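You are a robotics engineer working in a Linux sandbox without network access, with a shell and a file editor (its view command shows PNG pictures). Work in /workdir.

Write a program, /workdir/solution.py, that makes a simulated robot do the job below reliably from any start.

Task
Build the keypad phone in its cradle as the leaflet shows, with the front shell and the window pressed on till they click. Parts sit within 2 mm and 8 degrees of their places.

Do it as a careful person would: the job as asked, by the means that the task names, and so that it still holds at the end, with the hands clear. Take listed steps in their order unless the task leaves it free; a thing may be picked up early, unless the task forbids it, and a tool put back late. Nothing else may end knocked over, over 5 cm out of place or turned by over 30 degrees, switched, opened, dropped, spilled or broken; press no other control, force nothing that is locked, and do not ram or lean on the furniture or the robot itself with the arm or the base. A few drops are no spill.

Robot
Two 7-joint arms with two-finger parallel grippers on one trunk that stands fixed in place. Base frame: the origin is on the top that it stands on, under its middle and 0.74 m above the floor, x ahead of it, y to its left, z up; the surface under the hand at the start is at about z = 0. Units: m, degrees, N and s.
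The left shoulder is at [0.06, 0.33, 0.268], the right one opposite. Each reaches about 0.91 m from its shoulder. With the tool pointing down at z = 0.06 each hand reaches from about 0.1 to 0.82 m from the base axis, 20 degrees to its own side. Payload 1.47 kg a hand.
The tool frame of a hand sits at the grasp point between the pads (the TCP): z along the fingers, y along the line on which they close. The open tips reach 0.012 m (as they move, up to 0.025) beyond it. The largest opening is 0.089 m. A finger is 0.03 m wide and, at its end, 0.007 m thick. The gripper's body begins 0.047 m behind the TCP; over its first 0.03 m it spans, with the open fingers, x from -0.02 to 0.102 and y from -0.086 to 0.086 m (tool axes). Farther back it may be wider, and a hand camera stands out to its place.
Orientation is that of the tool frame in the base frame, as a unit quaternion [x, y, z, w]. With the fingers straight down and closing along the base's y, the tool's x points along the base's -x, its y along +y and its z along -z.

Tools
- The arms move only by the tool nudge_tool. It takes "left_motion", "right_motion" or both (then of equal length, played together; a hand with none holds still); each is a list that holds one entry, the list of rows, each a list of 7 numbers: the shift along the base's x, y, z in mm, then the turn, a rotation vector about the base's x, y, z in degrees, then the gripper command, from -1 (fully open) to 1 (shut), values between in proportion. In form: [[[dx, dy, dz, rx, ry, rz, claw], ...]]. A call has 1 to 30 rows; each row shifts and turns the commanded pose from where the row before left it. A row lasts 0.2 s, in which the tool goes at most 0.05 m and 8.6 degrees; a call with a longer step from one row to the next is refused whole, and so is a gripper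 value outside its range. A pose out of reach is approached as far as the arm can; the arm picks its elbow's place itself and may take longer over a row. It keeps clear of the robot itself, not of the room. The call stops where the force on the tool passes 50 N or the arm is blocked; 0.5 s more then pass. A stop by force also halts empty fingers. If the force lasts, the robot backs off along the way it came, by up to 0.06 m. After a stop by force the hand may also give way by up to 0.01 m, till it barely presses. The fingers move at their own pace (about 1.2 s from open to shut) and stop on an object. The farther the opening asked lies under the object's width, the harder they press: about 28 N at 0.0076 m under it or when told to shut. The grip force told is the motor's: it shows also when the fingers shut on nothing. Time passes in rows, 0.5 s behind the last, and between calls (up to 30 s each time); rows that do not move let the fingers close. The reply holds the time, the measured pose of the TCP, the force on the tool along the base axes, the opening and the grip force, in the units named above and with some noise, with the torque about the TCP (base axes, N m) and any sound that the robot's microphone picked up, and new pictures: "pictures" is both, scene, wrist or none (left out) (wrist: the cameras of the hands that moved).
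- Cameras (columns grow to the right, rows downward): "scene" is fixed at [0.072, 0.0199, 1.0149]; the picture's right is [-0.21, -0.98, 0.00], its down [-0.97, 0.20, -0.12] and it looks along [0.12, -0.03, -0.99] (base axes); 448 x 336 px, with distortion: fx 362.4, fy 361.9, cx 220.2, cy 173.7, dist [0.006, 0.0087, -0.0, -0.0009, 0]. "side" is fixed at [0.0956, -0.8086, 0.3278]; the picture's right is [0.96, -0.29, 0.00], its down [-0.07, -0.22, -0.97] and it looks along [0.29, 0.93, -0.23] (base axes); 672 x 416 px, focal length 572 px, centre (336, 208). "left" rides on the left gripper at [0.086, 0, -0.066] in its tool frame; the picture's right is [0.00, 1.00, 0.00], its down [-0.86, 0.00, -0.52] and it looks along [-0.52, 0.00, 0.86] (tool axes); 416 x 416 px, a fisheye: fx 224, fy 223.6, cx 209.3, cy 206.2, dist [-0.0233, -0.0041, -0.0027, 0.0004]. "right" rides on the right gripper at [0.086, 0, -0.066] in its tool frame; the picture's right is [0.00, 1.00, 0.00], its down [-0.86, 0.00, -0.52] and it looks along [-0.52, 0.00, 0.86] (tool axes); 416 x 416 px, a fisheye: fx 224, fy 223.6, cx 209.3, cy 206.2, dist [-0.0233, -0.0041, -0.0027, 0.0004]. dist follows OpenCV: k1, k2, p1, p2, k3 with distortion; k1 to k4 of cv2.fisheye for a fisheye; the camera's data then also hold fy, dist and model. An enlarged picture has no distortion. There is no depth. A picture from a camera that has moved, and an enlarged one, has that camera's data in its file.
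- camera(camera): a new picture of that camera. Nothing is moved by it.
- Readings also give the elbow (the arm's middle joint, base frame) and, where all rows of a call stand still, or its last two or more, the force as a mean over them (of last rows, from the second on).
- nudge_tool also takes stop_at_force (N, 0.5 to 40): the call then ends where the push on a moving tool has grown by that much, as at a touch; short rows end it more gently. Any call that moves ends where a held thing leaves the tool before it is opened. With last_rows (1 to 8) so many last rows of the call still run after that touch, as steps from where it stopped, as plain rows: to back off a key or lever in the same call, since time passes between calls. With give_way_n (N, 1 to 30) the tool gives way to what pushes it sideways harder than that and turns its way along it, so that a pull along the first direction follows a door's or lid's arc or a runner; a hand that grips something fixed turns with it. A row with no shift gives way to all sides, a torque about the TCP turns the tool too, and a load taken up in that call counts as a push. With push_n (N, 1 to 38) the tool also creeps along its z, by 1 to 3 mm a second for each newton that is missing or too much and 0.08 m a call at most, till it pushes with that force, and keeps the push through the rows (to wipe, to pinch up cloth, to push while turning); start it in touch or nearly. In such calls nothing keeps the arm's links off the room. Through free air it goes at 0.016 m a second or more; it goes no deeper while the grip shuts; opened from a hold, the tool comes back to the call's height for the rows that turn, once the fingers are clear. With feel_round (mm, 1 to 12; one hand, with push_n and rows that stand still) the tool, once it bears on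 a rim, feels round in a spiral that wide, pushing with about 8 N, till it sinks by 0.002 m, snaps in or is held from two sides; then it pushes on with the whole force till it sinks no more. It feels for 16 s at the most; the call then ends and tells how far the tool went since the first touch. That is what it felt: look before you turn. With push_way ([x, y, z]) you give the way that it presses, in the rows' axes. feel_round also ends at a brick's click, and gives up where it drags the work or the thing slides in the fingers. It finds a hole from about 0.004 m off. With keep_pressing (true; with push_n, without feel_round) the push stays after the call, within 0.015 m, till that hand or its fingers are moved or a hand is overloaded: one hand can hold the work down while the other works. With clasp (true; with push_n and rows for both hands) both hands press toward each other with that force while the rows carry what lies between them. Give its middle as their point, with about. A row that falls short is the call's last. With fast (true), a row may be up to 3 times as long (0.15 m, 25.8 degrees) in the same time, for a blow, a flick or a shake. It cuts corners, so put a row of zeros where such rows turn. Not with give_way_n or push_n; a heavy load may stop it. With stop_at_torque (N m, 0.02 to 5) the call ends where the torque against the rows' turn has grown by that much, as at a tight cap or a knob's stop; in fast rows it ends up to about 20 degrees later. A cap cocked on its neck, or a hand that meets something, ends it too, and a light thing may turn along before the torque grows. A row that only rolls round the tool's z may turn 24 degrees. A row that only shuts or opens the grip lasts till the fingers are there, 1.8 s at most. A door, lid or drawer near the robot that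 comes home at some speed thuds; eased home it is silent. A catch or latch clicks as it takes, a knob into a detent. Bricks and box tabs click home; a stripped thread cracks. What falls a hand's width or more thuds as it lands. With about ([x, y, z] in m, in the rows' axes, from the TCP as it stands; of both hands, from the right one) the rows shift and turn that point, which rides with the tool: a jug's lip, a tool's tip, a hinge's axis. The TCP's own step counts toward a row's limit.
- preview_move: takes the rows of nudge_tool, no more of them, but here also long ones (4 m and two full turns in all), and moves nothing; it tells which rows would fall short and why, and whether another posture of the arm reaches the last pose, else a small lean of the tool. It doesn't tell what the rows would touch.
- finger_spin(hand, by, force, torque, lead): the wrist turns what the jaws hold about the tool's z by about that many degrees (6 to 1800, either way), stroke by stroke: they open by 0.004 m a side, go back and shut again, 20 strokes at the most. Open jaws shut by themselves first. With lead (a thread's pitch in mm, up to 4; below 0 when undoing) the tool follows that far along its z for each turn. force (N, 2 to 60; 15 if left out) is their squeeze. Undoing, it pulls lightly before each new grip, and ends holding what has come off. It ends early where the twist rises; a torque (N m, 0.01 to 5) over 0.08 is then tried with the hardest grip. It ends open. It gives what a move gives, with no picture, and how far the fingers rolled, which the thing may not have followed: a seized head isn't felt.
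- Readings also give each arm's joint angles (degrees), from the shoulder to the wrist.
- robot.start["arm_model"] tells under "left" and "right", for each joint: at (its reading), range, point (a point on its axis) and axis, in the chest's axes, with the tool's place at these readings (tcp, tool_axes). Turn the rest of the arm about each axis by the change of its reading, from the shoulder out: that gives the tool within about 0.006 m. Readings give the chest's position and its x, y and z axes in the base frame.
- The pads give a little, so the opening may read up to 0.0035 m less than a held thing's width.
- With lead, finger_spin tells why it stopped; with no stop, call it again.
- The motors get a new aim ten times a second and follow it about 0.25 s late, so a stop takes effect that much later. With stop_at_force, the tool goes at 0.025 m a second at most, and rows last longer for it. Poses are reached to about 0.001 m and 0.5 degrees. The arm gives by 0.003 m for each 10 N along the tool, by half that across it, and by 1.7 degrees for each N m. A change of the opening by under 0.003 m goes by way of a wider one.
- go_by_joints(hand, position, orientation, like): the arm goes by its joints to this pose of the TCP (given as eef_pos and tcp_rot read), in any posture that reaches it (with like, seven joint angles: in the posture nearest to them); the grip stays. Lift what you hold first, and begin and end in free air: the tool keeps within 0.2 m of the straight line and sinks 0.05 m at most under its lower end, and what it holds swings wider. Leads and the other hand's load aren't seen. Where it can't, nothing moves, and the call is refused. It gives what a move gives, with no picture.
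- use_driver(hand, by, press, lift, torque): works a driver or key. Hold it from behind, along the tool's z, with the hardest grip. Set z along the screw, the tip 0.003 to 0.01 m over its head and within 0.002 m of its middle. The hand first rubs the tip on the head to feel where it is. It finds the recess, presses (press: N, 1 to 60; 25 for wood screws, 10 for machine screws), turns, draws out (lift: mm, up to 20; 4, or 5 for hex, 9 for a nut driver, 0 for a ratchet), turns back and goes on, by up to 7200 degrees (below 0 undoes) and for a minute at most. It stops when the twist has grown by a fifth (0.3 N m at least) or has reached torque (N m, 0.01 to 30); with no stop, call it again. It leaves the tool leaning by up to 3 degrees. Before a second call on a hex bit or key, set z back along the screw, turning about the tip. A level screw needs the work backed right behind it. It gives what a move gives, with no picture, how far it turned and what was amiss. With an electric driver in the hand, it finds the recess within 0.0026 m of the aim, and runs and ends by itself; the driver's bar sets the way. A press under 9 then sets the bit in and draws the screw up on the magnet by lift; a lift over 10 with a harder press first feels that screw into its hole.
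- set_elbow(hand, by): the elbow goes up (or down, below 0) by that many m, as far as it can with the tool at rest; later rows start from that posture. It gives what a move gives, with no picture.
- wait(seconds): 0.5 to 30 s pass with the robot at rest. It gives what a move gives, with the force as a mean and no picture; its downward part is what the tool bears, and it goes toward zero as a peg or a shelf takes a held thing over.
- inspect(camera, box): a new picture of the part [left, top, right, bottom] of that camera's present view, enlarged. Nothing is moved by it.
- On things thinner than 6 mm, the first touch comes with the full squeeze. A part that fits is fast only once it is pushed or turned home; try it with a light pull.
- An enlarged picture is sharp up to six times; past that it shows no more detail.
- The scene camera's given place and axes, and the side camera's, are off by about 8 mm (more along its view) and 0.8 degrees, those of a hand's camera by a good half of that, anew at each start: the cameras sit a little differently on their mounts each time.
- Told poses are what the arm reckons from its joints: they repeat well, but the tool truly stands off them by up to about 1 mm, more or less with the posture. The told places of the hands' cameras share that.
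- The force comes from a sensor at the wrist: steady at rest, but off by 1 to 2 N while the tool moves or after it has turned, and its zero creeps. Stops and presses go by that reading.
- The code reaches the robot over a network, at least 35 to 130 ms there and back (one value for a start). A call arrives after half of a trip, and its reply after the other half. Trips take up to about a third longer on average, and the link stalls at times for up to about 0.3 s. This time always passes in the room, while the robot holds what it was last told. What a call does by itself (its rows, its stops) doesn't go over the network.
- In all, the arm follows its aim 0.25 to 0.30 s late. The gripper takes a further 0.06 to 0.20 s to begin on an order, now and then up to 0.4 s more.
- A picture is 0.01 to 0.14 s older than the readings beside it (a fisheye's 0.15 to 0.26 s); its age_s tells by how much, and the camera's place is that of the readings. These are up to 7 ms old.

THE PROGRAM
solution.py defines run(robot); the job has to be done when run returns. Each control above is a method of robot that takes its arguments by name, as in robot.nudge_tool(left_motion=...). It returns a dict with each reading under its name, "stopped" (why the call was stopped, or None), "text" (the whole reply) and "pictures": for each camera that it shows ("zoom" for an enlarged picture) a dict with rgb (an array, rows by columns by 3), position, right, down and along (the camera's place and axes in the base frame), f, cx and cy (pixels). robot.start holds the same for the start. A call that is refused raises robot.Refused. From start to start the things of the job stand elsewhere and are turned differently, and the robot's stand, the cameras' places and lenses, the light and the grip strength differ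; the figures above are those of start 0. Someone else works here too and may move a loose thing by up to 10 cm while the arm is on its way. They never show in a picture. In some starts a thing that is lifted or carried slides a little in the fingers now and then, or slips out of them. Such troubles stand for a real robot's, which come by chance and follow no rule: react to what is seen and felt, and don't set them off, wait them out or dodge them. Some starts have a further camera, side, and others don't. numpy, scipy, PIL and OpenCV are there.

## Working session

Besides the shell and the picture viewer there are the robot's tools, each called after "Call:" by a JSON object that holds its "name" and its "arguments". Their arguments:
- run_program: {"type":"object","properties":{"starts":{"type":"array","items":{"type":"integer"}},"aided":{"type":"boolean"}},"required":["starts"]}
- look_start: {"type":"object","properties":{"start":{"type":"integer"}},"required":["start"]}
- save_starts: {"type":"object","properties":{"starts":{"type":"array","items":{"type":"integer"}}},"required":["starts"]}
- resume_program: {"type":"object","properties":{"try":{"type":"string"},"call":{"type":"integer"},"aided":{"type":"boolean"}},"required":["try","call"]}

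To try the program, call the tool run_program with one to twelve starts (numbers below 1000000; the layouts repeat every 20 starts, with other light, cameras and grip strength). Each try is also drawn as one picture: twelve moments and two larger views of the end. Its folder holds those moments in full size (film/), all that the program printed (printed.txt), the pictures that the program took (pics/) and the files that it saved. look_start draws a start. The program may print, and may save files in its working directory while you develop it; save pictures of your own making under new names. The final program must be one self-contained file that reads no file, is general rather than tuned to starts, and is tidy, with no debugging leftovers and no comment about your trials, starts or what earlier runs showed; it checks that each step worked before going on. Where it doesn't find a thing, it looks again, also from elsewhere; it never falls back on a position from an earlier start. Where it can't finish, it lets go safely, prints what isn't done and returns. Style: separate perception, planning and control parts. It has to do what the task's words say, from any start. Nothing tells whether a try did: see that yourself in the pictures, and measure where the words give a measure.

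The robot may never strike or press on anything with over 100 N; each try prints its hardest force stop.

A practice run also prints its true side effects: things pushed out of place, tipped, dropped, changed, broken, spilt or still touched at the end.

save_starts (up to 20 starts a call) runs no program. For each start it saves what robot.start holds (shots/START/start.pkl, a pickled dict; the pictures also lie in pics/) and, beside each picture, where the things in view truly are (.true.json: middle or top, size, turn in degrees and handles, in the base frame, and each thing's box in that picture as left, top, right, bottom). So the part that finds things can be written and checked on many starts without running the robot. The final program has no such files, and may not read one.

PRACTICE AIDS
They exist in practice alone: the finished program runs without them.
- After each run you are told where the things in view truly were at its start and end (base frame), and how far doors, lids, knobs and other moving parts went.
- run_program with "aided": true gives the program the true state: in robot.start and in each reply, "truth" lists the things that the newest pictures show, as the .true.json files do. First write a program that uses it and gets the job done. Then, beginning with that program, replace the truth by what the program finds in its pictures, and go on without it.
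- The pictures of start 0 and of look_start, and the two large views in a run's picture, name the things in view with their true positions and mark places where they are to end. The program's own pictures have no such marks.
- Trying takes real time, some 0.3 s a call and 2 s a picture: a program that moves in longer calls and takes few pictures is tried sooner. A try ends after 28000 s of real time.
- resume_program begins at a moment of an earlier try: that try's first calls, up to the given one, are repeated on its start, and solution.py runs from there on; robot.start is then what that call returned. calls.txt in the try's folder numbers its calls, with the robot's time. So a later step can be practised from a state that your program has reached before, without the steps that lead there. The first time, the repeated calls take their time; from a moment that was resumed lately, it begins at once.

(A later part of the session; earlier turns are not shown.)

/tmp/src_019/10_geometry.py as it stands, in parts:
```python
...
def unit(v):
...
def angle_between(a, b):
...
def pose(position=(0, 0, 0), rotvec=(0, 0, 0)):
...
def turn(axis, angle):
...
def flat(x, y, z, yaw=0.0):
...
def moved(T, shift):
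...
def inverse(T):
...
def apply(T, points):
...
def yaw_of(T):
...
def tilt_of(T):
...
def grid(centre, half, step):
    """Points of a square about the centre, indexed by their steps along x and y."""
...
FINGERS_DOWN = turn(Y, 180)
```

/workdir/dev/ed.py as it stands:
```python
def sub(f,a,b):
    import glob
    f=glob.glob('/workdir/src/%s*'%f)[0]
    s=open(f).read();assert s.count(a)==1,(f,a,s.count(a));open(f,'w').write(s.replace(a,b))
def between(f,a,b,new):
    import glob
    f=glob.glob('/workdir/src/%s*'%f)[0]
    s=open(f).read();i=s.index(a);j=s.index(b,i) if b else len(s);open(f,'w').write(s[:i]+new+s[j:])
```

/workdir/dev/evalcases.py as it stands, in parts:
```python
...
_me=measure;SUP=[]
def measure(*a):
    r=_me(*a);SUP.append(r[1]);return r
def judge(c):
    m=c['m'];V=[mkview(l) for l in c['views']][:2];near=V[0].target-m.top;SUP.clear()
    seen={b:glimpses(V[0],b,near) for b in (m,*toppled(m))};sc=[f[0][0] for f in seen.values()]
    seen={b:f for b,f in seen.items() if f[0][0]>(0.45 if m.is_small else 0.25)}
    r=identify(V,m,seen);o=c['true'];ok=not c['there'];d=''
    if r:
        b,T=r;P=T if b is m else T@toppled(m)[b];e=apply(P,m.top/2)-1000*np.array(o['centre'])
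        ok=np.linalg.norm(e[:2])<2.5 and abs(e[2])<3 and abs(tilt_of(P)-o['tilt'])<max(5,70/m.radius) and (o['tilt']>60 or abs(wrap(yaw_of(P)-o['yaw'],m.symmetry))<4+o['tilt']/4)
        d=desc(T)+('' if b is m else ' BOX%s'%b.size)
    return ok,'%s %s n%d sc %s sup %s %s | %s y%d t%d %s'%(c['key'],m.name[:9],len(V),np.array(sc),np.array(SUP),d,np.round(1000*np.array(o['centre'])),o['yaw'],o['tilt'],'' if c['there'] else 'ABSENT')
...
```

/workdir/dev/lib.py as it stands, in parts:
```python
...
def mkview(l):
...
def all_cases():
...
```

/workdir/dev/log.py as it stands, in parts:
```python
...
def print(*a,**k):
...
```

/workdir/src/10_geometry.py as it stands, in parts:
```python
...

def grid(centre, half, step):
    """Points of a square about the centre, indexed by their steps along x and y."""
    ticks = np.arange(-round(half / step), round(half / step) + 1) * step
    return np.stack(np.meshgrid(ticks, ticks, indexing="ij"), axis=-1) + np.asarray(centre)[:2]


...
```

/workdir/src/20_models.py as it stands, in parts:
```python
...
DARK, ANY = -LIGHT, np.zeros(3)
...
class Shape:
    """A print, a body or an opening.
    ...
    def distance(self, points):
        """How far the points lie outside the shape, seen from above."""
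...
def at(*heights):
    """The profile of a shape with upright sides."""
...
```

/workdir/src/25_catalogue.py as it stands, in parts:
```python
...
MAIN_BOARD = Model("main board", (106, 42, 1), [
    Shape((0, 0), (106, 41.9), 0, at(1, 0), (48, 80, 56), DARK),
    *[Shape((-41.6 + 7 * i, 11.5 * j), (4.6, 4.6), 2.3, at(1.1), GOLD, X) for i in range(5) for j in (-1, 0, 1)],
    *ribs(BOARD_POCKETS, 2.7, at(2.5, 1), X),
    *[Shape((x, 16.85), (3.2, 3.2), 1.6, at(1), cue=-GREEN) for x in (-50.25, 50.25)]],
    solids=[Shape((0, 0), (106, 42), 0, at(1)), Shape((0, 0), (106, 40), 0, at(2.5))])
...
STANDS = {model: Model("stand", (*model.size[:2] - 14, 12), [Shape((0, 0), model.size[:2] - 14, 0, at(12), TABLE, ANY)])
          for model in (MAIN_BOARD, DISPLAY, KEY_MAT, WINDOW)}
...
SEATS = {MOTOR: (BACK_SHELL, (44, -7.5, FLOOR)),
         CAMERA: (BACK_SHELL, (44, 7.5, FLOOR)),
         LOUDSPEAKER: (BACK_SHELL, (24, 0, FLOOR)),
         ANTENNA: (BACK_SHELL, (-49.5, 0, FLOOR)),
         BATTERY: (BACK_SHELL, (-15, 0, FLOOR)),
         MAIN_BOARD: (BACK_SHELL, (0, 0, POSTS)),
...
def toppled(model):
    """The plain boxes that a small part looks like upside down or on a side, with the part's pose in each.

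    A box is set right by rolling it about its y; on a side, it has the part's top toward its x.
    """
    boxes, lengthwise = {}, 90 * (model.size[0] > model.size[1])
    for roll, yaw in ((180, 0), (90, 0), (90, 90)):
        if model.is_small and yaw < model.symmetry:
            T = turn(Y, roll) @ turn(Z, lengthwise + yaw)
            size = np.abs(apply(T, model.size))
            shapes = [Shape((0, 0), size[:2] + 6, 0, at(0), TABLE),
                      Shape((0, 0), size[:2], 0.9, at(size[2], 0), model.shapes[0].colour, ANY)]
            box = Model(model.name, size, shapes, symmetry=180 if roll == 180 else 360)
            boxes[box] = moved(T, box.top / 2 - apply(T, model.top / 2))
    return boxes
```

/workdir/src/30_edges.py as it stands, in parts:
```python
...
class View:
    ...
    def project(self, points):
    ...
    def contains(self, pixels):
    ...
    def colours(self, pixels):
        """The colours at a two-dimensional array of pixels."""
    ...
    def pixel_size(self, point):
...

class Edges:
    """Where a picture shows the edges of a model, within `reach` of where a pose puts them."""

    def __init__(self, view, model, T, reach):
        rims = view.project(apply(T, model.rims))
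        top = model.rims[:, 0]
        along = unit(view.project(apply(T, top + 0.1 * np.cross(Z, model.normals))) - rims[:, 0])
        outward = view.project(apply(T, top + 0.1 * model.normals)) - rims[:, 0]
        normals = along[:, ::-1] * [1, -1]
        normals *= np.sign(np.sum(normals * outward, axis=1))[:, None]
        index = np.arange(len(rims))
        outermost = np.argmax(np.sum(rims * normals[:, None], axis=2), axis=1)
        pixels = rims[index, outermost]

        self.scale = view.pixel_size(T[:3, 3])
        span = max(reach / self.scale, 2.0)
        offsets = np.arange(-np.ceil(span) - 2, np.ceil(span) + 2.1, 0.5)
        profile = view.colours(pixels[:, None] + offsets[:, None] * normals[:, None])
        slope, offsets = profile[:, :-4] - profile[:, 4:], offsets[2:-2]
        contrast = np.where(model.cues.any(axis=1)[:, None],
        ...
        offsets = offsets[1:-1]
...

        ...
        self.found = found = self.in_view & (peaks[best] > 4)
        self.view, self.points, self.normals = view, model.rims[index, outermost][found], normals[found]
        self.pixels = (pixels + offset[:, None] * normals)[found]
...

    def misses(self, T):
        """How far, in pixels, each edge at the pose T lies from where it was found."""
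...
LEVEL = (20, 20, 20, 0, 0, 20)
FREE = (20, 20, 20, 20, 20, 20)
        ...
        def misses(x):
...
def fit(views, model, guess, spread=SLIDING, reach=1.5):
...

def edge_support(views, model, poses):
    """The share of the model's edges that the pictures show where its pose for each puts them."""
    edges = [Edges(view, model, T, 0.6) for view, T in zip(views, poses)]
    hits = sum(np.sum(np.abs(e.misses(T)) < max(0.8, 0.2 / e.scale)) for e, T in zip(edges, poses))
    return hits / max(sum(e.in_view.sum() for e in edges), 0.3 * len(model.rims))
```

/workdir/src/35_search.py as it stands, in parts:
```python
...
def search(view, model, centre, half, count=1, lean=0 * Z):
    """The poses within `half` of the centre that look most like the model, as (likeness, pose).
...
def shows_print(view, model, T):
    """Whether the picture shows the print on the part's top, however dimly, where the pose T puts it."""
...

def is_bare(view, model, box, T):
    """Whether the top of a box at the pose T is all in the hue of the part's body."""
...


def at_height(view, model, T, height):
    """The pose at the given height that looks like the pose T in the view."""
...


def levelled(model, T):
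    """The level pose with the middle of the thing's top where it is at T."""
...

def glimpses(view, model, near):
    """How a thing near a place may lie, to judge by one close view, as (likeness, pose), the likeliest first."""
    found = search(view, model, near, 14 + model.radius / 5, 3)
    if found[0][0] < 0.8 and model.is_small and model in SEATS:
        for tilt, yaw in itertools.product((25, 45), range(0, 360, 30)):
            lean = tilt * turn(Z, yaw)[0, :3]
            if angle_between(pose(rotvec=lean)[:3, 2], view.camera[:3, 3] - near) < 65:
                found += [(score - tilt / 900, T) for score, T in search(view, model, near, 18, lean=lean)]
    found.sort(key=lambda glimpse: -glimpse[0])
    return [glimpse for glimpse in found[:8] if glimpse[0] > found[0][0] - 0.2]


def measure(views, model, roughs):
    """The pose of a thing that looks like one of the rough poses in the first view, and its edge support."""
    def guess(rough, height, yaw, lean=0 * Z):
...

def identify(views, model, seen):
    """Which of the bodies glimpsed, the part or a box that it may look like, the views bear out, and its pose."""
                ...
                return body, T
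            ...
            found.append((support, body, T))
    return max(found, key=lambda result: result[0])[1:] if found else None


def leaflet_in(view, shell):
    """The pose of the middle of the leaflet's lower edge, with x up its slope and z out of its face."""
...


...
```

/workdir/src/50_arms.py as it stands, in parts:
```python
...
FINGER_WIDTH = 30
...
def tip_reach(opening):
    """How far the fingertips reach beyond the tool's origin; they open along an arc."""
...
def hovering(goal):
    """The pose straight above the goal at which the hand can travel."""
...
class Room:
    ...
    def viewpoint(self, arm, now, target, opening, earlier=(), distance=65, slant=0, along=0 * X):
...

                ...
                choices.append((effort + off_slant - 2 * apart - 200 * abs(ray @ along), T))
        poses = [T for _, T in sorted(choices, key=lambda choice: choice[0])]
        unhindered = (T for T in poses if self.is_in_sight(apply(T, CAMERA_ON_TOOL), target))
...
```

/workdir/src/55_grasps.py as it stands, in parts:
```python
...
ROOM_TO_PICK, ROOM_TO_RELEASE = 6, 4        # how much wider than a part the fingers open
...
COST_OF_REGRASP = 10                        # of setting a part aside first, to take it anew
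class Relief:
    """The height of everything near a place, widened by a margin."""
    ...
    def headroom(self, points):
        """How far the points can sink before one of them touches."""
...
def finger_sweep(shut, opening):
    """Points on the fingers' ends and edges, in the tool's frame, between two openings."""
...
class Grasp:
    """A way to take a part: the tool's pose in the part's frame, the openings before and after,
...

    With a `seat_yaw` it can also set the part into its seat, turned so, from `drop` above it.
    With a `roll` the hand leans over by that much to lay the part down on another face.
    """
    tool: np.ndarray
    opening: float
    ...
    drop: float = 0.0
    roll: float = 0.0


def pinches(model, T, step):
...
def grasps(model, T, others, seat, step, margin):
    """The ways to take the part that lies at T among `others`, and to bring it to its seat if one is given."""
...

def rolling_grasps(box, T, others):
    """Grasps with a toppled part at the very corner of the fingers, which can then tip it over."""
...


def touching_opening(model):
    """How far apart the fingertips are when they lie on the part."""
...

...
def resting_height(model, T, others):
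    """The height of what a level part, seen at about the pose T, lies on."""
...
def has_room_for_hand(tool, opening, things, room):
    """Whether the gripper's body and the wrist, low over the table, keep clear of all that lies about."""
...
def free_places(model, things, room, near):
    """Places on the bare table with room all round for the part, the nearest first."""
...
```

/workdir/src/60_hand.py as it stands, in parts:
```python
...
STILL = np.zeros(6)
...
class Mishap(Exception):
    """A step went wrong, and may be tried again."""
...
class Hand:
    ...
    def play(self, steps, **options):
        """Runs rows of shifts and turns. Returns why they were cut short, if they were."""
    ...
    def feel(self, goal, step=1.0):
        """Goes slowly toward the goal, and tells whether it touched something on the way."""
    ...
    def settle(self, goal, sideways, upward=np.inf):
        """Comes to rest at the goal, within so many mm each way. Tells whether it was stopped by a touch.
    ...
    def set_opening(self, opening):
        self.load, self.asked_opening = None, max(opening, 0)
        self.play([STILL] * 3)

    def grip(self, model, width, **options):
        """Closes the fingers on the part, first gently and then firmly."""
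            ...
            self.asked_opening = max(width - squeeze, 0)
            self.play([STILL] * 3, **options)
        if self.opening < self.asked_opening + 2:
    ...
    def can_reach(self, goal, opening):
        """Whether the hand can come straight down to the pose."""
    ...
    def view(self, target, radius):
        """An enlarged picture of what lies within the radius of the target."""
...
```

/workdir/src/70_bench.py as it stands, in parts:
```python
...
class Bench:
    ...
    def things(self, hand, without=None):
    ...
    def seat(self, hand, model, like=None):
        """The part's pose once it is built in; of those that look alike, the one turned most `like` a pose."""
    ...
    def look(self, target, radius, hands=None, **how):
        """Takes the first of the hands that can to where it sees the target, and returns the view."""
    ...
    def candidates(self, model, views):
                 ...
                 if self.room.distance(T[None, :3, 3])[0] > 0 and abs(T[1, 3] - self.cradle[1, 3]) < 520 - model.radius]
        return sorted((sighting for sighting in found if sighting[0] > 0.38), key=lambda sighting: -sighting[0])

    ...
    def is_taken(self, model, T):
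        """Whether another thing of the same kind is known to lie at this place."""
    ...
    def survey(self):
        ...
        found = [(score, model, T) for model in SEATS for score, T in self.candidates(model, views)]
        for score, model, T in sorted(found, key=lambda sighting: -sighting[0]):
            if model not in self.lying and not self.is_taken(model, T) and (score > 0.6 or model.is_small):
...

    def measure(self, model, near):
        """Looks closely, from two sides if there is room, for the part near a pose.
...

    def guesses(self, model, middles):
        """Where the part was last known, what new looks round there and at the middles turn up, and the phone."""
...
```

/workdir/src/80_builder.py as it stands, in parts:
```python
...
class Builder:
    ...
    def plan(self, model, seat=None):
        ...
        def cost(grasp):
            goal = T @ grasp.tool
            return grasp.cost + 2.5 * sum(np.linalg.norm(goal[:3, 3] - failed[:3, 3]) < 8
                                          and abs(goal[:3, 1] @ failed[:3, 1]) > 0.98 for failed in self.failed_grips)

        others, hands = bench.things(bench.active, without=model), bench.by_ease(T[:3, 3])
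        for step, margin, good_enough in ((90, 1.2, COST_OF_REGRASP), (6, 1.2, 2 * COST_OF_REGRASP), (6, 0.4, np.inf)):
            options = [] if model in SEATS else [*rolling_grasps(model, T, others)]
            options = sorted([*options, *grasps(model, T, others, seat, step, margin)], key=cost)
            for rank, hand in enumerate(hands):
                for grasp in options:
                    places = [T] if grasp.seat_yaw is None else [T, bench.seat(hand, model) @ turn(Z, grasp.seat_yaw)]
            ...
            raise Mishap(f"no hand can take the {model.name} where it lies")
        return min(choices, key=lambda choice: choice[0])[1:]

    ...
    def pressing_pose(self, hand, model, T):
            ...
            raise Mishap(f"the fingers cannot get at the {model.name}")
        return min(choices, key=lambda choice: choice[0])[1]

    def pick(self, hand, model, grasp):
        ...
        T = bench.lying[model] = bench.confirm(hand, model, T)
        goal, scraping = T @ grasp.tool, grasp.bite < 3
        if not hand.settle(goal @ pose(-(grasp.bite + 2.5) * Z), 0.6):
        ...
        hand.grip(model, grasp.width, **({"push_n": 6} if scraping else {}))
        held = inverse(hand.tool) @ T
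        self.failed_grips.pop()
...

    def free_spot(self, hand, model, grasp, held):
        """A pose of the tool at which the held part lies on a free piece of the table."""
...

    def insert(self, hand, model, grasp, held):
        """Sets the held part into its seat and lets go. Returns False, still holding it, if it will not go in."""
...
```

```bash
cd /workdir && python3 - <<'E'
exec(open('/workdir/dev/ed.py').read())
between('30','class Edges:','        self.scale = view.pixel_size','''def outline_in(view, model, T):
    """The points of a model that form its edges in a picture, and the outward normals there in the picture."""
    rims = view.project(apply(T, model.rims))
    top = model.rims[:, 0]
    along = unit(view.project(apply(T, top + 0.1 * np.cross(Z, model.normals))) - rims[:, 0])
    outward = view.project(apply(T, top + 0.1 * model.normals)) - rims[:, 0]
    normals = along[:, ::-1] * [1, -1]
    normals *= np.sign(np.sum(normals * outward, axis=1))[:, None]
    outermost = np.argmax(np.sum(rims * normals[:, None], axis=2), axis=1)
    return model.rims[np.arange(len(rims)), outermost], normals


class Edges:
    """Where a picture shows the edges of a model, within `reach` of where a pose puts them."""

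    def __init__(self, view, model, T, reach):
        points, normals = outline_in(view, model, T)
        pixels, index = view.project(apply(T, points)), np.arange(len(points))
''')
sub('30','view, model.rims[index, outermost][found], normals[found]','view, points[found], normals[found]')
between('25','            shapes = [Shape((0, 0), size[:2] + 6','            box = Model','''            radius = model.shapes[0].radius if roll == 180 else 0.7
            shapes = [Shape((0, 0), size[:2] - 0.2, radius, profile, model.shapes[0].colour, ANY)
                      for profile in (at(size[2] - 0.1), at(size[2] - 0.1, 0.1))]
''')
E
cat > /tmp/a.py <<'E'
exec(open('/workdir/dev/lib.py').read())
cv2.setNumThreads(1)
def clarity(view, model, T, shifts,w=0.3):
    points, normals = outline_in(view, model, T)
    pixels, across = view.project(apply(T, points[::2]) + shifts[:, None]), normals[::2] * w / view.pixel_size(T[:3, 3])
    contrast = np.sum(np.square(view.colours(pixels + across) - view.colours(pixels - across)), axis=2)
    return np.mean(contrast / (contrast + 100) * view.contains(pixels), axis=1)
def soft(views, model, poses):
    edges = [Edges(view, model, T, 0.45) for view, T in zip(views, poses)]
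    hits = sum(np.sum(np.sqrt(e.weights)*np.exp(-(e.misses(T)*e.scale/0.6)**2)) for e, T in zip(edges, poses))
    return hits / max(sum(e.in_view.sum() for e in edges), 0.3 * len(model.rims))
def clearest(views,box,T,shifts):
    s=np.mean([clarity(v,box,T,shifts) for v in views],axis=0);return s.max(),moved(T,shifts[s.argmax()])
def sq(h,s): return np.pad(grid((0,0),h,s).reshape(-1,2),((0,0),(0,1)))
cs=[c for c in all_cases() if c['there'] and c['true']['tilt']>60 or c['key'] in [('018_37',85),('018_38',112),('019_39',77),('018_37',145),('019_27',88),('019_36',57),('019_39',91)]]
for c in cs[int(sys.argv[1])::2]:
    m=c['m'];V=[mkview(l) for l in c['views']][:2];near=V[0].target-m.top;line='%s:%d %s t%d n%d'%(*c['key'],m.name[:5],c['true']['tilt'] if c['there'] else -1,len(V))
    for b in toppled(m):
        g=sorted((clearest(V[:1],b,flat(*near,y),sq(16,.6)) for y in range(0,180,6)),key=lambda r:-r[0])[:5]
        s2,T=max((clearest(V,b,at_height(V[0],b,r,h),sq(1,.5)) for _,r in g for h in range(30)),key=lambda r:r[0])
        T=fit(V,b,T,LEVEL,0.5)
        line+=' | %.2f %.2f %.2f@%.0f e%.1f'%(g[0][0],s2,soft(V,b,[T,T]),T[2,3],min(9,np.linalg.norm(T[:2,3]-1000*np.array(c['true']['centre'][:2]))))
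    print(line,flush=True)
E
time (python3 /tmp/a.py 0 > /tmp/o0 & python3 /tmp/a.py 1 > /tmp/o1; wait); sort /tmp/o0 /tmp/o1
```

```text
018_37:145 louds t-1 n1 | 0.53 0.56 0.51@2 e9.0 | 0.90 0.90 0.88@15 e9.0 | 0.86 0.86 0.84@-4 e9.0
018_37:85 louds t-1 n1 | 0.62 0.64 0.62@10 e9.0 | 0.67 0.64 0.19@3 e9.0 | 0.75 0.76 0.28@-5 e9.0
018_38:112 anten t-1 n1 | 0.63 0.63 0.58@6 e9.0 | 0.58 0.71 0.70@31 e9.0 | 0.65 0.65 0.56@12 e9.0
019_27:88 anten t-1 n1 | 0.67 0.79 0.63@28 e9.0 | 0.72 0.70 0.82@-14 e9.0 | 0.68 0.69 0.64@9 e9.0
019_36:57 vibra t-1 n2 | 0.79 0.72 0.65@12 e9.0 | 0.80 0.74 0.61@3 e9.0 | 0.73 0.65 0.58@3 e9.0
019_39:162 louds t90 n1 | 0.56 0.58 0.60@4 e2.6 | 0.61 0.70 0.75@-1 e0.5 | 0.56 0.59 0.75@2 e3.4
019_39:223 louds t90 n1 | 0.56 0.60 0.66@8 e3.9 | 0.65 0.72 0.75@-1 e0.6 | 0.56 0.68 0.77@1 e3.6
019_39:254 louds t90 n1 | 0.44 0.48 0.60@8 e4.3 | 0.66 0.72 0.92@-1 e0.5 | 0.64 0.64 0.74@7 e5.8
019_39:287 louds t90 n1 | 0.52 0.52 0.59@8 e4.5 | 0.70 0.73 0.92@3 e1.5 | 0.65 0.72 0.76@9 e5.0
019_39:64 louds t90 n1 | 0.38 0.41 0.48@3 e7.2 | 0.56 0.60 0.68@1 e5.8 | 0.55 0.63 0.69@10 e9.0
019_39:75 louds t90 n1 | 0.45 0.48 0.60@1 e2.7 | 0.77 0.79 0.93@-2 e0.2 | 0.70 0.71 0.76@4 e4.4
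019_39:77 louds t-1 n2 | 0.60 0.55 0.57@2 e9.0 | 0.68 0.64 0.63@16 e9.0 | 0.68 0.67 0.67@13 e9.0
019_39:91 louds t-1 n2 | 0.61 0.67 0.66@18 e9.0 | 0.62 0.55 0.63@5 e9.0 | 0.65 0.55 0.56@2 e9.0
021_22:108 earpi t90 n2 | 0.88 0.83 0.80@1 e0.9 | 0.90 0.90 0.92@0 e0.5 | 0.83 0.53 0.50@7 e4.5
021_22:116 earpi t90 n2 | 0.85 0.81 0.82@-0 e0.9 | 0.88 0.90 0.96@0 e0.5 | 0.80 0.52 0.49@2 e4.0
021_22:120 earpi t180 n2 | 0.95 0.93 0.89@0 e0.4 | 0.76 0.69 0.62@0 e0.9 | 0.72 0.48 0.40@1 e4.7
021_22:52 camer t90 n2 | 0.76 0.66 0.66@2 e1.0 | 0.90 0.80 0.87@0 e0.4
021_22:56 camer t180 n2 | 0.91 0.86 0.88@0 e0.1 | 0.71 0.45 0.51@-1 e2.0
021_22:60 camer t90 n2 | 0.75 0.72 0.72@0 e1.6 | 0.89 0.84 0.90@-0 e0.8
021_22:70 louds t90 n2 | 0.51 0.58 0.61@0 e1.7 | 0.85 0.84 0.91@0 e0.5 | 0.72 0.51 0.50@8 e4.8
021_22:74 louds t180 n2 | 0.89 0.86 0.89@0 e0.2 | 0.54 0.53 0.52@2 e2.1 | 0.51 0.33 0.32@6 e4.7
021_22:78 louds t180 n2 | 0.88 0.89 0.90@0 e0.9 | 0.52 0.57 0.58@0 e2.5 | 0.53 0.36 0.48@13 e4.6
021_22:82 louds t180 n2 | 0.69 0.76 0.92@1 e0.2 | 0.41 0.47 0.55@0 e2.2 | 0.42 0.31 0.50@13 e4.3
021_22:89 anten t90 n2 | 0.80 0.78 0.80@0 e0.7 | 0.83 0.89 0.89@0 e0.3 | 0.70 0.48 0.44@1 e7.4
021_22:93 anten t180 n2 | 0.97 0.95 0.99@1 e0.2 | 0.73 0.63 0.70@1 e0.3 | 0.56 0.39 0.37@7 e8.1
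021_22:98 anten t90 n2 | 0.90 0.81 0.82@1 e0.6 | 0.87 0.88 0.89@0 e0.2 | 0.69 0.45 0.41@1 e7.1
021_28:102 anten t90 n2 | 0.72 0.69 0.80@1 e1.1 | 0.71 0.78 0.87@1 e1.1 | 0.63 0.44 0.40@2 e7.6
021_28:113 earpi t90 n2 | 0.90 0.82 0.79@0 e0.8 | 0.90 0.90 0.91@0 e0.4 | 0.77 0.50 0.43@3 e4.3
021_28:117 earpi t180 n2 | 0.93 0.94 0.91@1 e0.4 | 0.68 0.69 0.67@1 e0.4 | 0.69 0.46 0.39@1 e4.0
021_28:121 earpi t90 n2 | 0.90 0.86 0.83@0 e0.7 | 0.96 0.91 0.90@0 e0.7 | 0.81 0.50 0.44@2 e2.9
021_28:49 vibra t90 n2 | 0.92 0.78 0.74@0 e1.5 | 0.93 0.91 0.87@1 e1.2 | 0.78 0.51 0.44@3 e1.1
021_28:53 vibra t180 n2 | 0.92 0.83 0.80@1 e1.3 | 0.63 0.60 0.62@1 e1.7 | 0.67 0.48 0.47@1 e2.6
021_28:57 vibra t90 n2 | 0.92 0.81 0.80@-0 e1.7 | 0.92 0.91 0.90@0 e1.3 | 0.75 0.51 0.40@3 e1.1
021_28:67 camer t180 n2 | 0.98 0.82 0.78@1 e1.2 | 0.61 0.45 0.32@3 e2.0
021_28:71 camer t90 n2 | 0.76 0.71 0.73@0 e2.2 | 0.94 0.86 0.88@0 e1.4
021_28:79 camer t180 n2 | 0.97 0.87 0.90@1 e1.3 | 0.72 0.45 0.48@-0 e3.2
021_28:93 anten t90 n2 | 0.76 0.67 0.78@1 e0.8 | 0.75 0.75 0.87@0 e0.8 | 0.67 0.46 0.47@1 e7.6
021_28:97 anten t180 n2 | 0.85 0.83 0.95@1 e0.7 | 0.59 0.61 0.63@1 e0.8 | 0.60 0.40 0.39@7 e7.7
021_34:51 vibra t90 n2 | 0.84 0.77 0.84@0 e0.4 | 0.83 0.83 0.89@1 e0.1 | 0.71 0.49 0.44@-0 e3.4
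021_34:60 vibra t90 n2 | 0.86 0.79 0.83@0 e0.2 | 0.87 0.82 0.86@0 e0.5 | 0.70 0.45 0.42@9 e3.7
021_34:64 vibra t180 n2 | 0.88 0.90 0.92@1 e1.7 | 0.65 0.69 0.70@1 e2.1 | 0.66 0.43 0.36@-0 e3.8
real	0m34.042s
user	0m58.839s
sys	0m5.084s
```

```bash
cd /workdir && python3 - <<'E'
exec(open('/workdir/dev/ed.py').read())
sub('30','def edge_support(views, model, poses):','def edge_support(views, model, poses, tolerance=0.2):')
sub('30','max(0.8, 0.2 / e.scale)','max(0.8, tolerance / e.scale)')
between('35','def is_bare','def at_height','')
between('35','def glimpses','def measure','''def glimpses(view, model, near):
    """How a part may lie face up near a place, to judge by one close view, as (likeness, part, pose)."""
    found = search(view, model, near, 14 + model.radius / 5, 3)
    if found[0][0] < 0.8 and model.is_small:
        for tilt, yaw in itertools.product((25, 45), range(0, 360, 30)):
            lean = tilt * turn(Z, yaw)[0, :3]
            if angle_between(pose(rotvec=lean)[:3, 2], view.camera[:3, 3] - near) < 65:
                found += [(score - tilt / 900, T) for score, T in search(view, model, near, 18, lean=lean)]
    found.sort(key=lambda glimpse: -glimpse[0])
    least = max(found[0][0] - 0.2, 0.42 if model.is_small else 0.22)
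    return [(score, model, T) for score, T in found[:8] if score > least]


''')
between('35','def identify','def leaflet_in','''def recognise(views, glimpsed):
    """The part and its pose, if the views bear out a glimpse of it face up; else None."""
    score, model, _ = glimpsed[0]
    T, support = measure(views, model, [rough for *_, rough in glimpsed])
    is_face_up = not model.is_small or tilt_of(T) < 60 and shows_print(views[0], model, T)
    if is_face_up and T[2, 3] > -5 and support > (0.6 if len(views) > 1 else 0.7):
        return model, T
    return recognise(views[:1], glimpsed) if len(views) > 1 and score > 0.75 else None


def clearest(views, box, T, half, step):
    """The pose, shifted from T by up to `half`, at which the views show most of the box's edges, and that share."""
    shifts = np.pad(grid((0, 0), half, step).reshape(-1, 2), ((0, 0), (0, 1)))
    shares = np.zeros(len(shifts))
    for view in views:
        points, normals = (values[::2] for values in outline_in(view, box, T))
        pixels, across = view.project(apply(T, points) + shifts[:, None]), normals * 0.3 / view.pixel_size(T[:3, 3])
        contrast = np.sum(np.square(view.colours(pixels + across) - view.colours(pixels - across)), axis=2)
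        shares += np.mean(contrast / (contrast + 100) * view.contains(pixels), axis=1) / len(views)
    return shares.max(), box, moved(T, shifts[np.argmax(shares)])


def is_bare(view, box, T, unevenness):
    """Whether the top of a box at the pose T is all in the box's hue."""
    inner = box.shapes[0].distance(box.spots) < -0.9
    seen = view.colours(view.project(apply(T, box.spots[inner]))[None])[0]
    return angle_between(seen.mean(axis=0), box.tints[0]) < 11 and seen.std(axis=0).max() < unevenness


def glimpses_toppled(view, model, near):
    """How a part may lie toppled near a place, to judge by one close view, as (likeness, box, pose)."""
    found = []
    for box in toppled(model):
        ways = [clearest([view], box, flat(*near, yaw), 16, 0.6) for yaw in range(0, 180, 6)]
        found += sorted((way for way in ways if way[0] > 0.58 and is_bare(view, *way[1:], 60)), key=score_of)[-5:]
    return sorted(found, key=score_of, reverse=True)


def recognise_toppled(views, glimpsed):
    """The box and its pose, if two views bear out a glimpse of it; else None."""
    _, box, T = max((clearest(views, box, at_height(views[0], box, rough, height), 1, 0.5)
                     for _, box, rough in glimpsed for height in range(30)), key=score_of)
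    for spread in (LEVEL, FREE):
        T = fit(views, box, T, spread, 0.5)
        if len(views) > 1 and edge_support(views, box, [T, T], 0.45) > 0.78:
            return (box, T) if any(is_bare(view, box, T, 12) for view in views) else None
    return None


''')
sub('10','def grid(','''def score_of(result):
    """The score that leads a tuple, as a key to sort by."""
    return result[0]


def grid(''')
sub('35','found.sort(key=lambda glimpse: -glimpse[0])','found.sort(key=score_of, reverse=True)')
sub('35','return max(found, key=lambda result: result[0])\n','return max(found, key=score_of)\n')
sub('50','sorted(choices, key=lambda choice: choice[0])','sorted(choices, key=score_of)')
sub('70','if sighting[0] > 0.38), key=lambda sighting: -sighting[0])','if sighting[0] > 0.38), key=score_of, reverse=True)')
sub('70','sorted(found, key=lambda sighting: -sighting[0])','sorted(found, key=score_of, reverse=True)')
sub('80','min(choices, key=lambda choice: choice[0])[1:]','min(choices, key=score_of)[1:]')
sub('80','min(choices, key=lambda choice: choice[0])[1]','min(choices, key=score_of)[1]')
between('70','    def measure(self','    def guesses','''    def look_closely(self, model, target, **how):
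        return self.look(target, model.radius + 12, distance=65 + 1.3 * max(model.radius - 25, 0), **how)

    def measure(self, model, near):
        """Looks closely, from two sides if there is room, for the part near a pose.

        Returns the part, or the box that it looks like if it has toppled, with its pose; else None.
        """
        first = self.look_closely(model, apply(near, model.top), slant=-12)
        for glance, recognition in ((glimpses, recognise), (glimpses_toppled, recognise_toppled)):
            if glimpsed := glance(first, model, near[:3, 3]):
                views, (_, body, rough) = [first], glimpsed[0]
                with contextlib.suppress(Mishap):
                    middle = apply(rough, body.top)
                    views.append(self.look_closely(model, middle, hands=[self.active], earlier=[first], slant=33))
                if found := recognition(views, glimpsed):
                    body, T = found[0], self.at_rest(views, model, *found)
                    self.measured.add(model)
                    return body, T if body is model or body.symmetry == 180 else self.toward_print(model, body, T)
        return None

    def at_rest(self, views, model, body, T):
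        """The pose T, made level and set on what lies under it if it is nearly level."""
        if tilt_of(T) > max(2.5, 55 / body.radius):
            return T
        T = fit(views, body, levelled(body, T), LEVEL, 0.5)
        if model in STANDS and model not in self.measured and abs(T[2, 3] - STANDS[model].size[2]) < 3:
            self.lying[STANDS[model]] = flat(*T[:2, 3], 0, yaw_of(T))
        return at_height(views[0], body, T, resting_height(body, T, self.things(self.active, without=model)))

    def toward_print(self, model, box, T):
        """The pose of a part on its side, turned so that its x points to where the part's top is."""
        view = self.look_closely(model, apply(T, box.top / 2), slant=45, along=T[:3, 0])
        T = T @ turn(Z, 180 * (apply(inverse(T), view.camera[:3, 3])[0] < 0))
        return T @ turn(Z, 180 * (not shows_print(view, model, T @ toppled(model)[box])))

''')
between('55','def rolling_grasps','def touching_opening','''def corner_grasps(model, T, others):
    """Grasps for a part too thin for the bevelled fingertips: the hand lies low, and the fingers' corners nip it."""
    here, rib = Relief(T[:3, 3], others, 1.2), -4.5 * (model is MAIN_BOARD)
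    for heading, pitch in itertools.product(range(0, 360, 90), (46, 52, 58, 64)):
        width = model.size[1 - heading // 90 % 2]
        tool = flat(rib, 0, 0.3, heading) @ FINGERS_DOWN @ pose(2 * X, pitch * Y)
        tool, opening = tool @ pose((FINGER_WIDTH / 2, 0, -tip_reach(width))), width + ROOM_TO_PICK
        if width < 70 and 0 < here.headroom(apply(T @ tool, finger_sweep(width, opening))):
            yield Grasp(tool, opening, width, model.size[2], COST_OF_REGRASP + 4 + abs(pitch - 60) / 10, is_low=True)


def rolling_grasps(box, T, others):
    """Grasps with a toppled part at the very corner of the fingers, which can then tip it over."""
    (thickness, width, height), here = box.size, Relief(T[:3, 3], others, 1.2)
    roll, opening = np.clip(np.degrees(np.arctan2(thickness, height)) + 10, 60, 73), width + ROOM_TO_PICK
    for yaw in range(0, 360, box.symmetry):
        tool = levelled(box, T) @ flat(0, 0, height, yaw + 180) @ FINGERS_DOWN
        tool = tool @ pose((FINGER_WIDTH / 2 - 5.5 + thickness / 2, 0, -tip_reach(width)))
        bite = min(here.headroom(apply(tool, finger_sweep(width, opening))) - 0.4, height - 0.4, 8)
        if tilt_of(T) < 10 and bite > 3.4:
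            yield Grasp(inverse(T) @ moved(tool, -bite * Z), opening, width, bite, 0, roll=roll)


''')
sub('55','''    With a `roll` the hand leans over by that much to lay the part down on another face.
''','''    With a `roll` the hand leans over by that much to lay the part down on another face.
    Where it `is_low`, the hand lies close over the table, and the part has to go onto something raised.
''')
sub('55','''    roll: float = 0.0
''','''    roll: float = 0.0
    is_low: bool = False
''')
sub('80','''            options = [] if model in SEATS else [*rolling_grasps(model, T, others)]
            options = sorted([*options, *grasps(model, T, others, seat, step, margin)], key=cost)
''','''            options = sorted([*special, *grasps(model, T, others, seat, step, margin)], key=cost)
''')
sub('80','''        for step, margin, good_enough in''','''        special = [] if model in SEATS else [*rolling_grasps(model, T, others)]
        if model.size[2] < 3:
            special = [grasp for grasp in corner_grasps(model, T, others)
                       if has_room_for_hand(T @ grasp.tool, grasp.opening, others, bench.room)]
        for step, margin, good_enough in''')
between('80','        goal, scraping = T','        held = inverse(hand.tool) @ T','''        goal = T @ grasp.tool
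        if not hand.settle(goal @ pose((grasp.bite + 2.5) / goal[2, 2] * Z), 0.6):
            if grasp.seat_yaw is None:
                hand.feel(moved(goal, -1.5 * Z))
            else:
                hand.settle(goal, 0.7, 0.35)
        if hand.tool[2, 3] - goal[2, 3] > 1:
            raise Mishap(f"something is in the fingers' way beside the {model.name}")
        hand.grip(model, grasp.width)
''')
sub('60','def grip(self, model, width, **options):','def grip(self, model, width):')
sub('60','self.play([STILL] * 3, **options)','self.play([STILL] * 3)')
between('80','    def free_spot','    def insert','''    def raised_places(self, hand, model):
        """Poses at which a thin part lies with its edges free: on a vacant stand, or in its seat."""
        bench = self.bench
        for stand in (stand for stand in STANDS.values() if stand in bench.lying):
            top = bench.lying[stand] @ pose(stand.top)
            if not bench.is_taken(model, top):
                yaws = itertools.product((0, 12, -12), range(0, 360, model.symmetry // 2))
                yield from (top @ turn(Z, askew + yaw) for askew, yaw in yaws)
        yield from (bench.seat(hand, model) @ turn(Z, yaw) for yaw in range(0, 360, model.symmetry))

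    def free_spot(self, hand, model, grasp, held):
        """A pose of the tool at which the held part can be laid down, to be taken anew."""
        bench, now = self.bench, hand.tool @ turn(Y, grasp.roll)
        lowest = np.r_[apply(now @ held, model.corners), apply(now, finger_sweep(0, grasp.opening))][:, 2].min()
        foot, others = np.r_[apply(now @ held, model.top)[:2], lowest], bench.things(hand, without=model)
        raised = [T @ inverse(held) for T in self.raised_places(hand, model)] if grasp.is_low else []
        on_table = (flat(*place, yaw) @ moved(now, -foot)
                    for place in free_places(model, others, bench.room, hand.phone[:3, 3])
                    for yaw in (0, 45, -45, 90, -90, 135, -135, 180))
        for goal in itertools.chain(raised, on_table):
            if not (grasp.roll or grasp.is_low) or has_room_for_hand(goal, grasp.opening, others, bench.room):
                if hand.can_reach(hovering(goal) if grasp.roll else goal, grasp.opening):
                    return goal
        return bench.lying[model] @ inverse(held)

''')
s=open('/workdir/dev/evalcases.py').read()
i=s.index('    seen={b:glimpses');j=s.index(";o=c['true']")
s=s[:i]+'''    sc=[];r=None
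    for gl,rc in ((glimpses,recognise),(glimpses_toppled,recognise_toppled)):
        if r is None and (g:=gl(V[0],m,near)): sc.append(g[0][0]);r=rc(V,g)
    pass'''+s[j:]
s=s.replace("def judge","""_es=edge_support
def edge_support(*a):
    r=_es(*a)
    if len(a)>3: SUP.append(-r)
    return r
def judge""")
open('/workdir/dev/evalcases.py','w').write(s)
E
(python3 dev/evalcases.py 'toppled|absent' -v 0/2 > /tmp/ev0.txt 2>&1 & python3 dev/evalcases.py 'toppled|absent' -v 1/2 > /tmp/ev1.txt 2>&1; wait); cat /tmp/ev0.txt /tmp/ev1.txt | grep -E "^XX|BOX|cases|Error|-0\.[7-9].*ABS" | cut -c1-170
```

```text
   ('018_38', 99) antenna b n2 sc [0.69 0.85] sup [ 0.19 -0.7  -0.69]  | [304. 280.   8.] y-4 t0 ABSENT
XX ('019_39', 64) loudspeak n1 sc [] sup []  | [186. 208.   7.] y-26 t90 
   ('019_39', 77) loudspeak n2 sc [0.51 0.68] sup [ 0.34 -0.8 ]  | [186. 208.   7.] y-26 t90 ABSENT
XX ('019_39', 119) loudspeak n2 sc [0.76 0.67] sup [ 0.35  0.45 -0.83] [ 280.26 -444.85    6.02] y89.9 t0.0 BOX[ 5. 22. 14.] | [186. 208.   7.] y-26 t90 ABSENT
XX ('019_39', 162) loudspeak n1 sc [0.61] sup []  | [186. 208.   7.] y-26 t90 
   ('021_22', 52) camera mo n2 sc [0.9] sup [-0.95] [292.67 240.15   0.12] y39.5 t0.0 BOX[5. 9. 9.] | [293. 240.   5.] y-50 t90 
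   ('021_22', 60) camera mo n2 sc [0.89] sup [-0.85] [293.46 239.61  -0.08] y40.5 t0.0 BOX[5. 9. 9.] | [293. 239.   5.] y-49 t90 
   ('021_22', 74) loudspeak n2 sc [0.89] sup [-0.82] [297.89 241.86   0.16] y29.2 t0.0 BOX[14. 22.  5.] | [298. 242.   3.] y-151 t180 
   ('021_22', 82) loudspeak n2 sc [0.69] sup [-0.99] [141.99 -38.77   0.5 ] y16.1 t0.0 BOX[14. 22.  5.] | [142. -39.   3.] y16 t180 
   ('021_22', 89) antenna b n2 sc [0.83] sup [-0.99] [293.29 240.12   0.29] y53.0 t0.0 BOX[ 5. 22.  7.] | [293. 240.   4.] y143 t90 
   ('021_22', 98) antenna b n2 sc [0.9] sup [-1.] [294.23 241.01   0.49] y53.2 t0.0 BOX[ 5. 22.  7.] | [294. 241.   4.] y143 t90 
   ('021_22', 120) earpiece n2 sc [0.68 0.95] sup [ 0.58 -0.94] [232.7   18.57   0.11] y58.0 t0.0 BOX[ 6. 14.  4.] | [232.  19.   2.] y58 t180 
   ('021_28', 53) vibration n2 sc [0.54 0.92] sup [ 0.6 -0.9] [215.63 118.57   0.56] y2.3 t0.0 BOX[ 6.4 13.   5. ] | [214. 119.   2.] y-90 t180 
XX ('021_28', 67) camera mo n2 sc [0.98] sup [-0.77 -0.74]  | [376. 148.   3.] y99 t180 
   ('021_28', 97) antenna b n2 sc [0.54 0.85] sup [ 0.44 -1.  ] [372.59 121.29   1.17] y117.2 t0.0 BOX[ 7. 22.  5.] | [372. 121.   3.] y-63 t180 
   ('021_28', 113) earpiece n2 sc [0.55 0.9 ] sup [ 0.56 -0.9 ] [213.82  80.34   0.2 ] y161.1 t0.0 BOX[ 4. 14.  6.] | [214.  80.   3.] y-109 t90 
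   ('021_28', 121) earpiece n2 sc [0.55 0.96] sup [ 0.64 -0.89] [213.55  80.43   0.39] y160.3 t0.0 BOX[ 4. 14.  6.] | [213.  80.   3.] y-110 t90 
   ('021_34', 51) vibration n2 sc [0.5  0.84] sup [ 0.56 -0.96] [213.14  20.04   0.58] y134.3 t0.0 BOX[ 5.  13.   6.4] | [213.  20.   3.] y44 t90 
   ('021_34', 60) vibration n2 sc [0.52 0.87] sup [ 0.62 -0.85] [213.21  19.51   0.48] y87.9 t0.0 BOX[ 5.  13.   6.4] | [213.  20.   3.] y-2 t90 
62 cases 4 bad 168 s
   ('018_37', 99) loudspeak n2 sc [0.56 0.68] sup [ 0.27 -0.7  -0.64]  | [426. 463.   7.] y-180 t46 ABSENT
   ('018_38', 97) antenna b n2 sc [0.67 0.77] sup [ 0.18 -0.76 -0.77]  | [304. 280.   8.] y-4 t0 ABSENT
   ('018_38', 114) antenna b n2 sc [0.58 0.63] sup [ 0.15 -0.75 -0.73]  | [304. 280.   8.] y-4 t0 ABSENT
XX ('018_38', 128) antenna b n2 sc [0.67 0.82] sup [ 0.34 -0.76 -0.79] [324.21  85.71   7.79] y-0.1 t8.5 BOX[ 7. 22.  5.] | [304. 280.   8.] y-4 t0 ABSENT
   ('018_38', 131) antenna b n2 sc [0.54 0.77] sup [ 0.07 -0.8 ]  | [304. 280.   8.] y-4 t0 ABSENT
XX ('019_39', 75) loudspeak n1 sc [0.77] sup []  | [186. 208.   7.] y-26 t90 
   ('019_39', 91) loudspeak n2 sc [0.55 0.65] sup [ 0.27 -0.83]  | [186. 208.   7.] y-26 t90 ABSENT
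XX ('019_39', 223) loudspeak n1 sc [0.65] sup []  | [186. 208.   7.] y-26 t90 
XX ('019_39', 254) loudspeak n1 sc [0.66] sup []  | [186. 208.   7.] y-26 t90 
XX ('019_39', 287) loudspeak n1 sc [0.7] sup []  | [186. 208.   7.] y-26 t90 
   ('021_22', 56) camera mo n2 sc [0.91] sup [-0.92] [353.98  17.89   0.27] y174.8 t0.0 BOX[9. 9. 5.] | [354.  18.   3.] y-95 t180 
   ('021_22', 70) loudspeak n2 sc [0.85] sup [-0.92] [254.36   0.71   0.08] y29.0 t0.0 BOX[ 5. 22. 14.] | [254.   1.   7.] y-62 t90 
   ('021_22', 78) loudspeak n2 sc [0.88] sup [-0.93] [266.71   5.38   0.06] y17.6 t0.0 BOX[14. 22.  5.] | [266.   6.   3.] y-162 t180 
   ('021_22', 93) antenna b n2 sc [0.97] sup [-1.] [213.07  79.18   0.63] y53.3 t0.0 BOX[ 7. 22.  5.] | [213.  79.   3.] y53 t180 
   ('021_22', 108) earpiece n2 sc [0.52 0.9 ] sup [ 0.49 -0.93] [294.03 240.45   0.48] y61.2 t0.0 BOX[ 4. 14.  6.] | [294. 240.   3.] y-30 t90 
   ('021_22', 116) earpiece n2 sc [0.53 0.88] sup [ 0.49 -1.  ] [293.75 240.48   0.04] y58.2 t0.0 BOX[ 4. 14.  6.] | [294. 240.   3.] y148 t90 
   ('021_28', 49) vibration n2 sc [0.52 0.93] sup [ 0.61 -0.87] [214.84 119.12   0.7 ] y0.5 t0.0 BOX[ 5.  13.   6.4] | [214. 120.   3.] y-90 t90 
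   ('021_28', 57) vibration n2 sc [0.53 0.92] sup [ 0.57 -0.87] [214.84 118.99   0.37] y2.1 t0.0 BOX[ 5.  13.   6.4] | [214. 120.   3.] y-88 t90 
   ('021_28', 71) camera mo n2 sc [0.94] sup [-0.88] [374.37 159.42   0.29] y53.9 t0.0 BOX[5. 9. 9.] | [373. 159.   5.] y-37 t90 
   ('021_28', 79) camera mo n2 sc [0.97] sup [-0.94] [381.26 168.26   0.82] y56.5 t0.0 BOX[9. 9. 5.] | [380. 168.   3.] y-124 t180 
   ('021_28', 93) antenna b n2 sc [0.56 0.76] sup [ 0.39 -0.9 ] [373.7  120.28   0.44] y116.7 t0.0 BOX[ 5. 22.  7.] | [373. 120.   4.] y27 t90 
   ('021_28', 102) antenna b n2 sc [0.5  0.72] sup [ 0.35 -0.94] [373.73 119.88   1.03] y117.3 t0.0 BOX[ 5. 22.  7.] | [373. 119.   4.] y27 t90 
   ('021_28', 117) earpiece n2 sc [0.68 0.93] sup [ 0.53 -0.95] [213.13 161.37   0.72] y115.4 t0.0 BOX[ 6. 14.  4.] | [213. 162.   2.] y-63 t180 
   ('021_34', 64) vibration n2 sc [0.55 0.88] sup [ 0.61 -1.  ] [212.65  18.44   0.62] y88.3 t0.0 BOX[ 6.4 13.   5. ] | [213.  20.   2.] y-2 t180 
67 cases 5 bad 176 s
```

```bash
cd /workdir && cat > /tmp/a.py <<'E'
exec(open('/workdir/dev/lib.py').read())
cv2.setNumThreads(1)
def soft(views, model, poses):
    edges = [Edges(view, model, T, 0.45) for view, T in zip(views, poses)]
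    hits = sum(np.sum(np.sqrt(e.weights)*np.exp(-(e.misses(T)*e.scale/0.6)**2)) for e, T in zip(edges, poses))
    return hits / max(sum(e.in_view.sum() for e in edges), 0.3 * len(model.rims))
S=[m for m in SEATS if m.is_small];out=[]
for i,c in enumerate(all_cases()):
    if i%2!=int(sys.argv[1]) or len(c['views'])<2: continue
    pos=c['there'] and c['true']['tilt']>60
    m=c['m'] if pos or not c['there'] and c['m'].is_small else [x for x in S if x is not c['m']][i//2%4]
    if not pos and c['there'] and not c['m'].is_small: continue
    V=[mkview(l) for l in c['views']][:2];g=glimpses_toppled(V[0],m,V[0].target-m.top)
    if not g: continue
    s, box, T = max((clearest(V, box, at_height(V[0], box, rough, height), 1, 0.5) for _, box, rough in g for height in range(30)), key=score_of)
    T=fit(V,box,T,LEVEL,0.5)
    ring=np.mean([clearest(V,box,T@pose((x,y,0)),0,1)[0] for x in(-1.3,1.3) for y in (-1.3,1.3)])
    r=(s,clearest(V,box,T,0,1)[0],ring,soft(V,box,[T,T]),edge_support(V,box,[T,T],0.45),edge_support(V,box,[T,T],0.3))
    bare=any(is_bare(v,box,T,12) for v in V)
    if pos or bare and r[3]>0.6: print(int(pos),np.array(r),c['key'],m.name[:6],c['model'][:6],box.size,flush=True)
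E
time (python3 /tmp/a.py 0 > /tmp/o0 & python3 /tmp/a.py 1 > /tmp/o1; wait); sort /tmp/o0 /tmp/o1
```

```text
0 [0.62 0.69 0.11 0.65 0.69 0.61] ('019_30', 75) camera loudsp [5. 9. 9.]
0 [0.65 0.65 0.29 0.69 0.83 0.76] ('019_39', 119) loudsp loudsp [ 5. 22. 14.]
0 [0.66 0.64 0.29 0.6  0.59 0.51] ('018_38', 82) antenn antenn [ 5.  7. 22.]
0 [0.67 0.68 0.38 0.6  0.69 0.58] ('021_28', 108) camera earpie [5. 9. 9.]
0 [0.68 0.61 0.39 0.63 0.7  0.69] ('021_22', 104) camera earpie [5. 9. 9.]
0 [0.68 0.65 0.42 0.62 0.73 0.65] ('019_57', 101) camera earpie [5. 9. 9.]
0 [0.69 0.69 0.41 0.65 0.65 0.63] ('019_35', 67) camera loudsp [5. 9. 9.]
0 [0.7  0.7  0.23 0.61 0.72 0.53] ('019_31', 61) camera loudsp [9. 9. 5.]
0 [0.7  0.7  0.42 0.65 0.84 0.6 ] ('019_57', 55) antenn camera [ 7. 22.  5.]
0 [0.73 0.72 0.45 0.67 0.75 0.57] ('018_37', 58) camera loudsp [5. 9. 9.]
1 [0.75 0.94 0.21 0.87 0.9  0.78] ('021_28', 93) antenn antenn [ 5. 22.  7.]
1 [0.76 0.85 0.21 0.92 0.99 0.93] ('021_22', 82) loudsp loudsp [14. 22.  5.]
1 [0.78 0.86 0.19 0.87 0.94 0.79] ('021_28', 102) antenn antenn [ 5. 22.  7.]
1 [0.8  0.81 0.25 0.87 0.95 0.91] ('021_22', 52) camera camera [5. 9. 9.]
1 [0.82 0.79 0.33 0.78 0.77 0.62] ('021_28', 67) camera camera [9. 9. 5.]
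1 [0.82 0.89 0.19 0.86 0.85 0.73] ('021_34', 60) vibrat vibrat [ 5.  13.   6.4]
1 [0.83 0.86 0.23 0.8  0.9  0.78] ('021_28', 53) vibrat vibrat [ 6.4 13.   5. ]
1 [0.83 0.88 0.15 0.89 0.96 0.72] ('021_34', 51) vibrat vibrat [ 5.  13.   6.4]
1 [0.83 0.95 0.18 0.95 1.   0.99] ('021_28', 97) antenn antenn [ 7. 22.  5.]
1 [0.84 0.89 0.16 0.91 0.92 0.84] ('021_22', 70) loudsp loudsp [ 5. 22. 14.]
1 [0.84 0.89 0.22 0.9  0.85 0.85] ('021_22', 60) camera camera [5. 9. 9.]
1 [0.86 0.87 0.27 0.88 0.88 0.82] ('021_28', 71) camera camera [5. 9. 9.]
1 [0.86 0.88 0.28 0.89 0.82 0.64] ('021_22', 74) loudsp loudsp [14. 22.  5.]
1 [0.86 0.89 0.26 0.88 0.92 0.88] ('021_22', 56) camera camera [9. 9. 5.]
1 [0.87 0.9  0.3  0.9  0.94 0.92] ('021_28', 79) camera camera [9. 9. 5.]
1 [0.88 0.95 0.25 0.89 1.   0.78] ('021_22', 98) antenn antenn [ 5. 22.  7.]
1 [0.89 0.87 0.28 0.9  0.93 0.88] ('021_22', 78) loudsp loudsp [14. 22.  5.]
1 [0.89 0.92 0.23 0.89 0.99 0.81] ('021_22', 89) antenn antenn [ 5. 22.  7.]
1 [0.9  0.91 0.26 0.92 0.93 0.9 ] ('021_22', 108) earpie earpie [ 4. 14.  6.]
1 [0.9  0.92 0.24 0.96 1.   0.98] ('021_22', 116) earpie earpie [ 4. 14.  6.]
1 [0.9  0.93 0.21 0.92 1.   0.94] ('021_34', 64) vibrat vibrat [ 6.4 13.   5. ]
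1 [0.9  0.93 0.24 0.91 0.9  0.89] ('021_28', 113) earpie earpie [ 4. 14.  6.]
1 [0.91 0.91 0.21 0.87 0.87 0.8 ] ('021_28', 49) vibrat vibrat [ 5.  13.   6.4]
1 [0.91 0.92 0.24 0.9  0.87 0.86] ('021_28', 57) vibrat vibrat [ 5.  13.   6.4]
1 [0.91 0.94 0.27 0.9  0.89 0.86] ('021_28', 121) earpie earpie [ 4. 14.  6.]
1 [0.93 0.95 0.34 0.89 0.94 0.81] ('021_22', 120) earpie earpie [ 6. 14.  4.]
1 [0.94 0.95 0.27 0.91 0.95 0.86] ('021_28', 117) earpie earpie [ 6. 14.  4.]
1 [0.95 0.97 0.24 0.99 1.   1.  ] ('021_22', 93) antenn antenn [ 7. 22.  5.]
real	2m1.722s
user	3m38.935s
sys	0m17.146s
```

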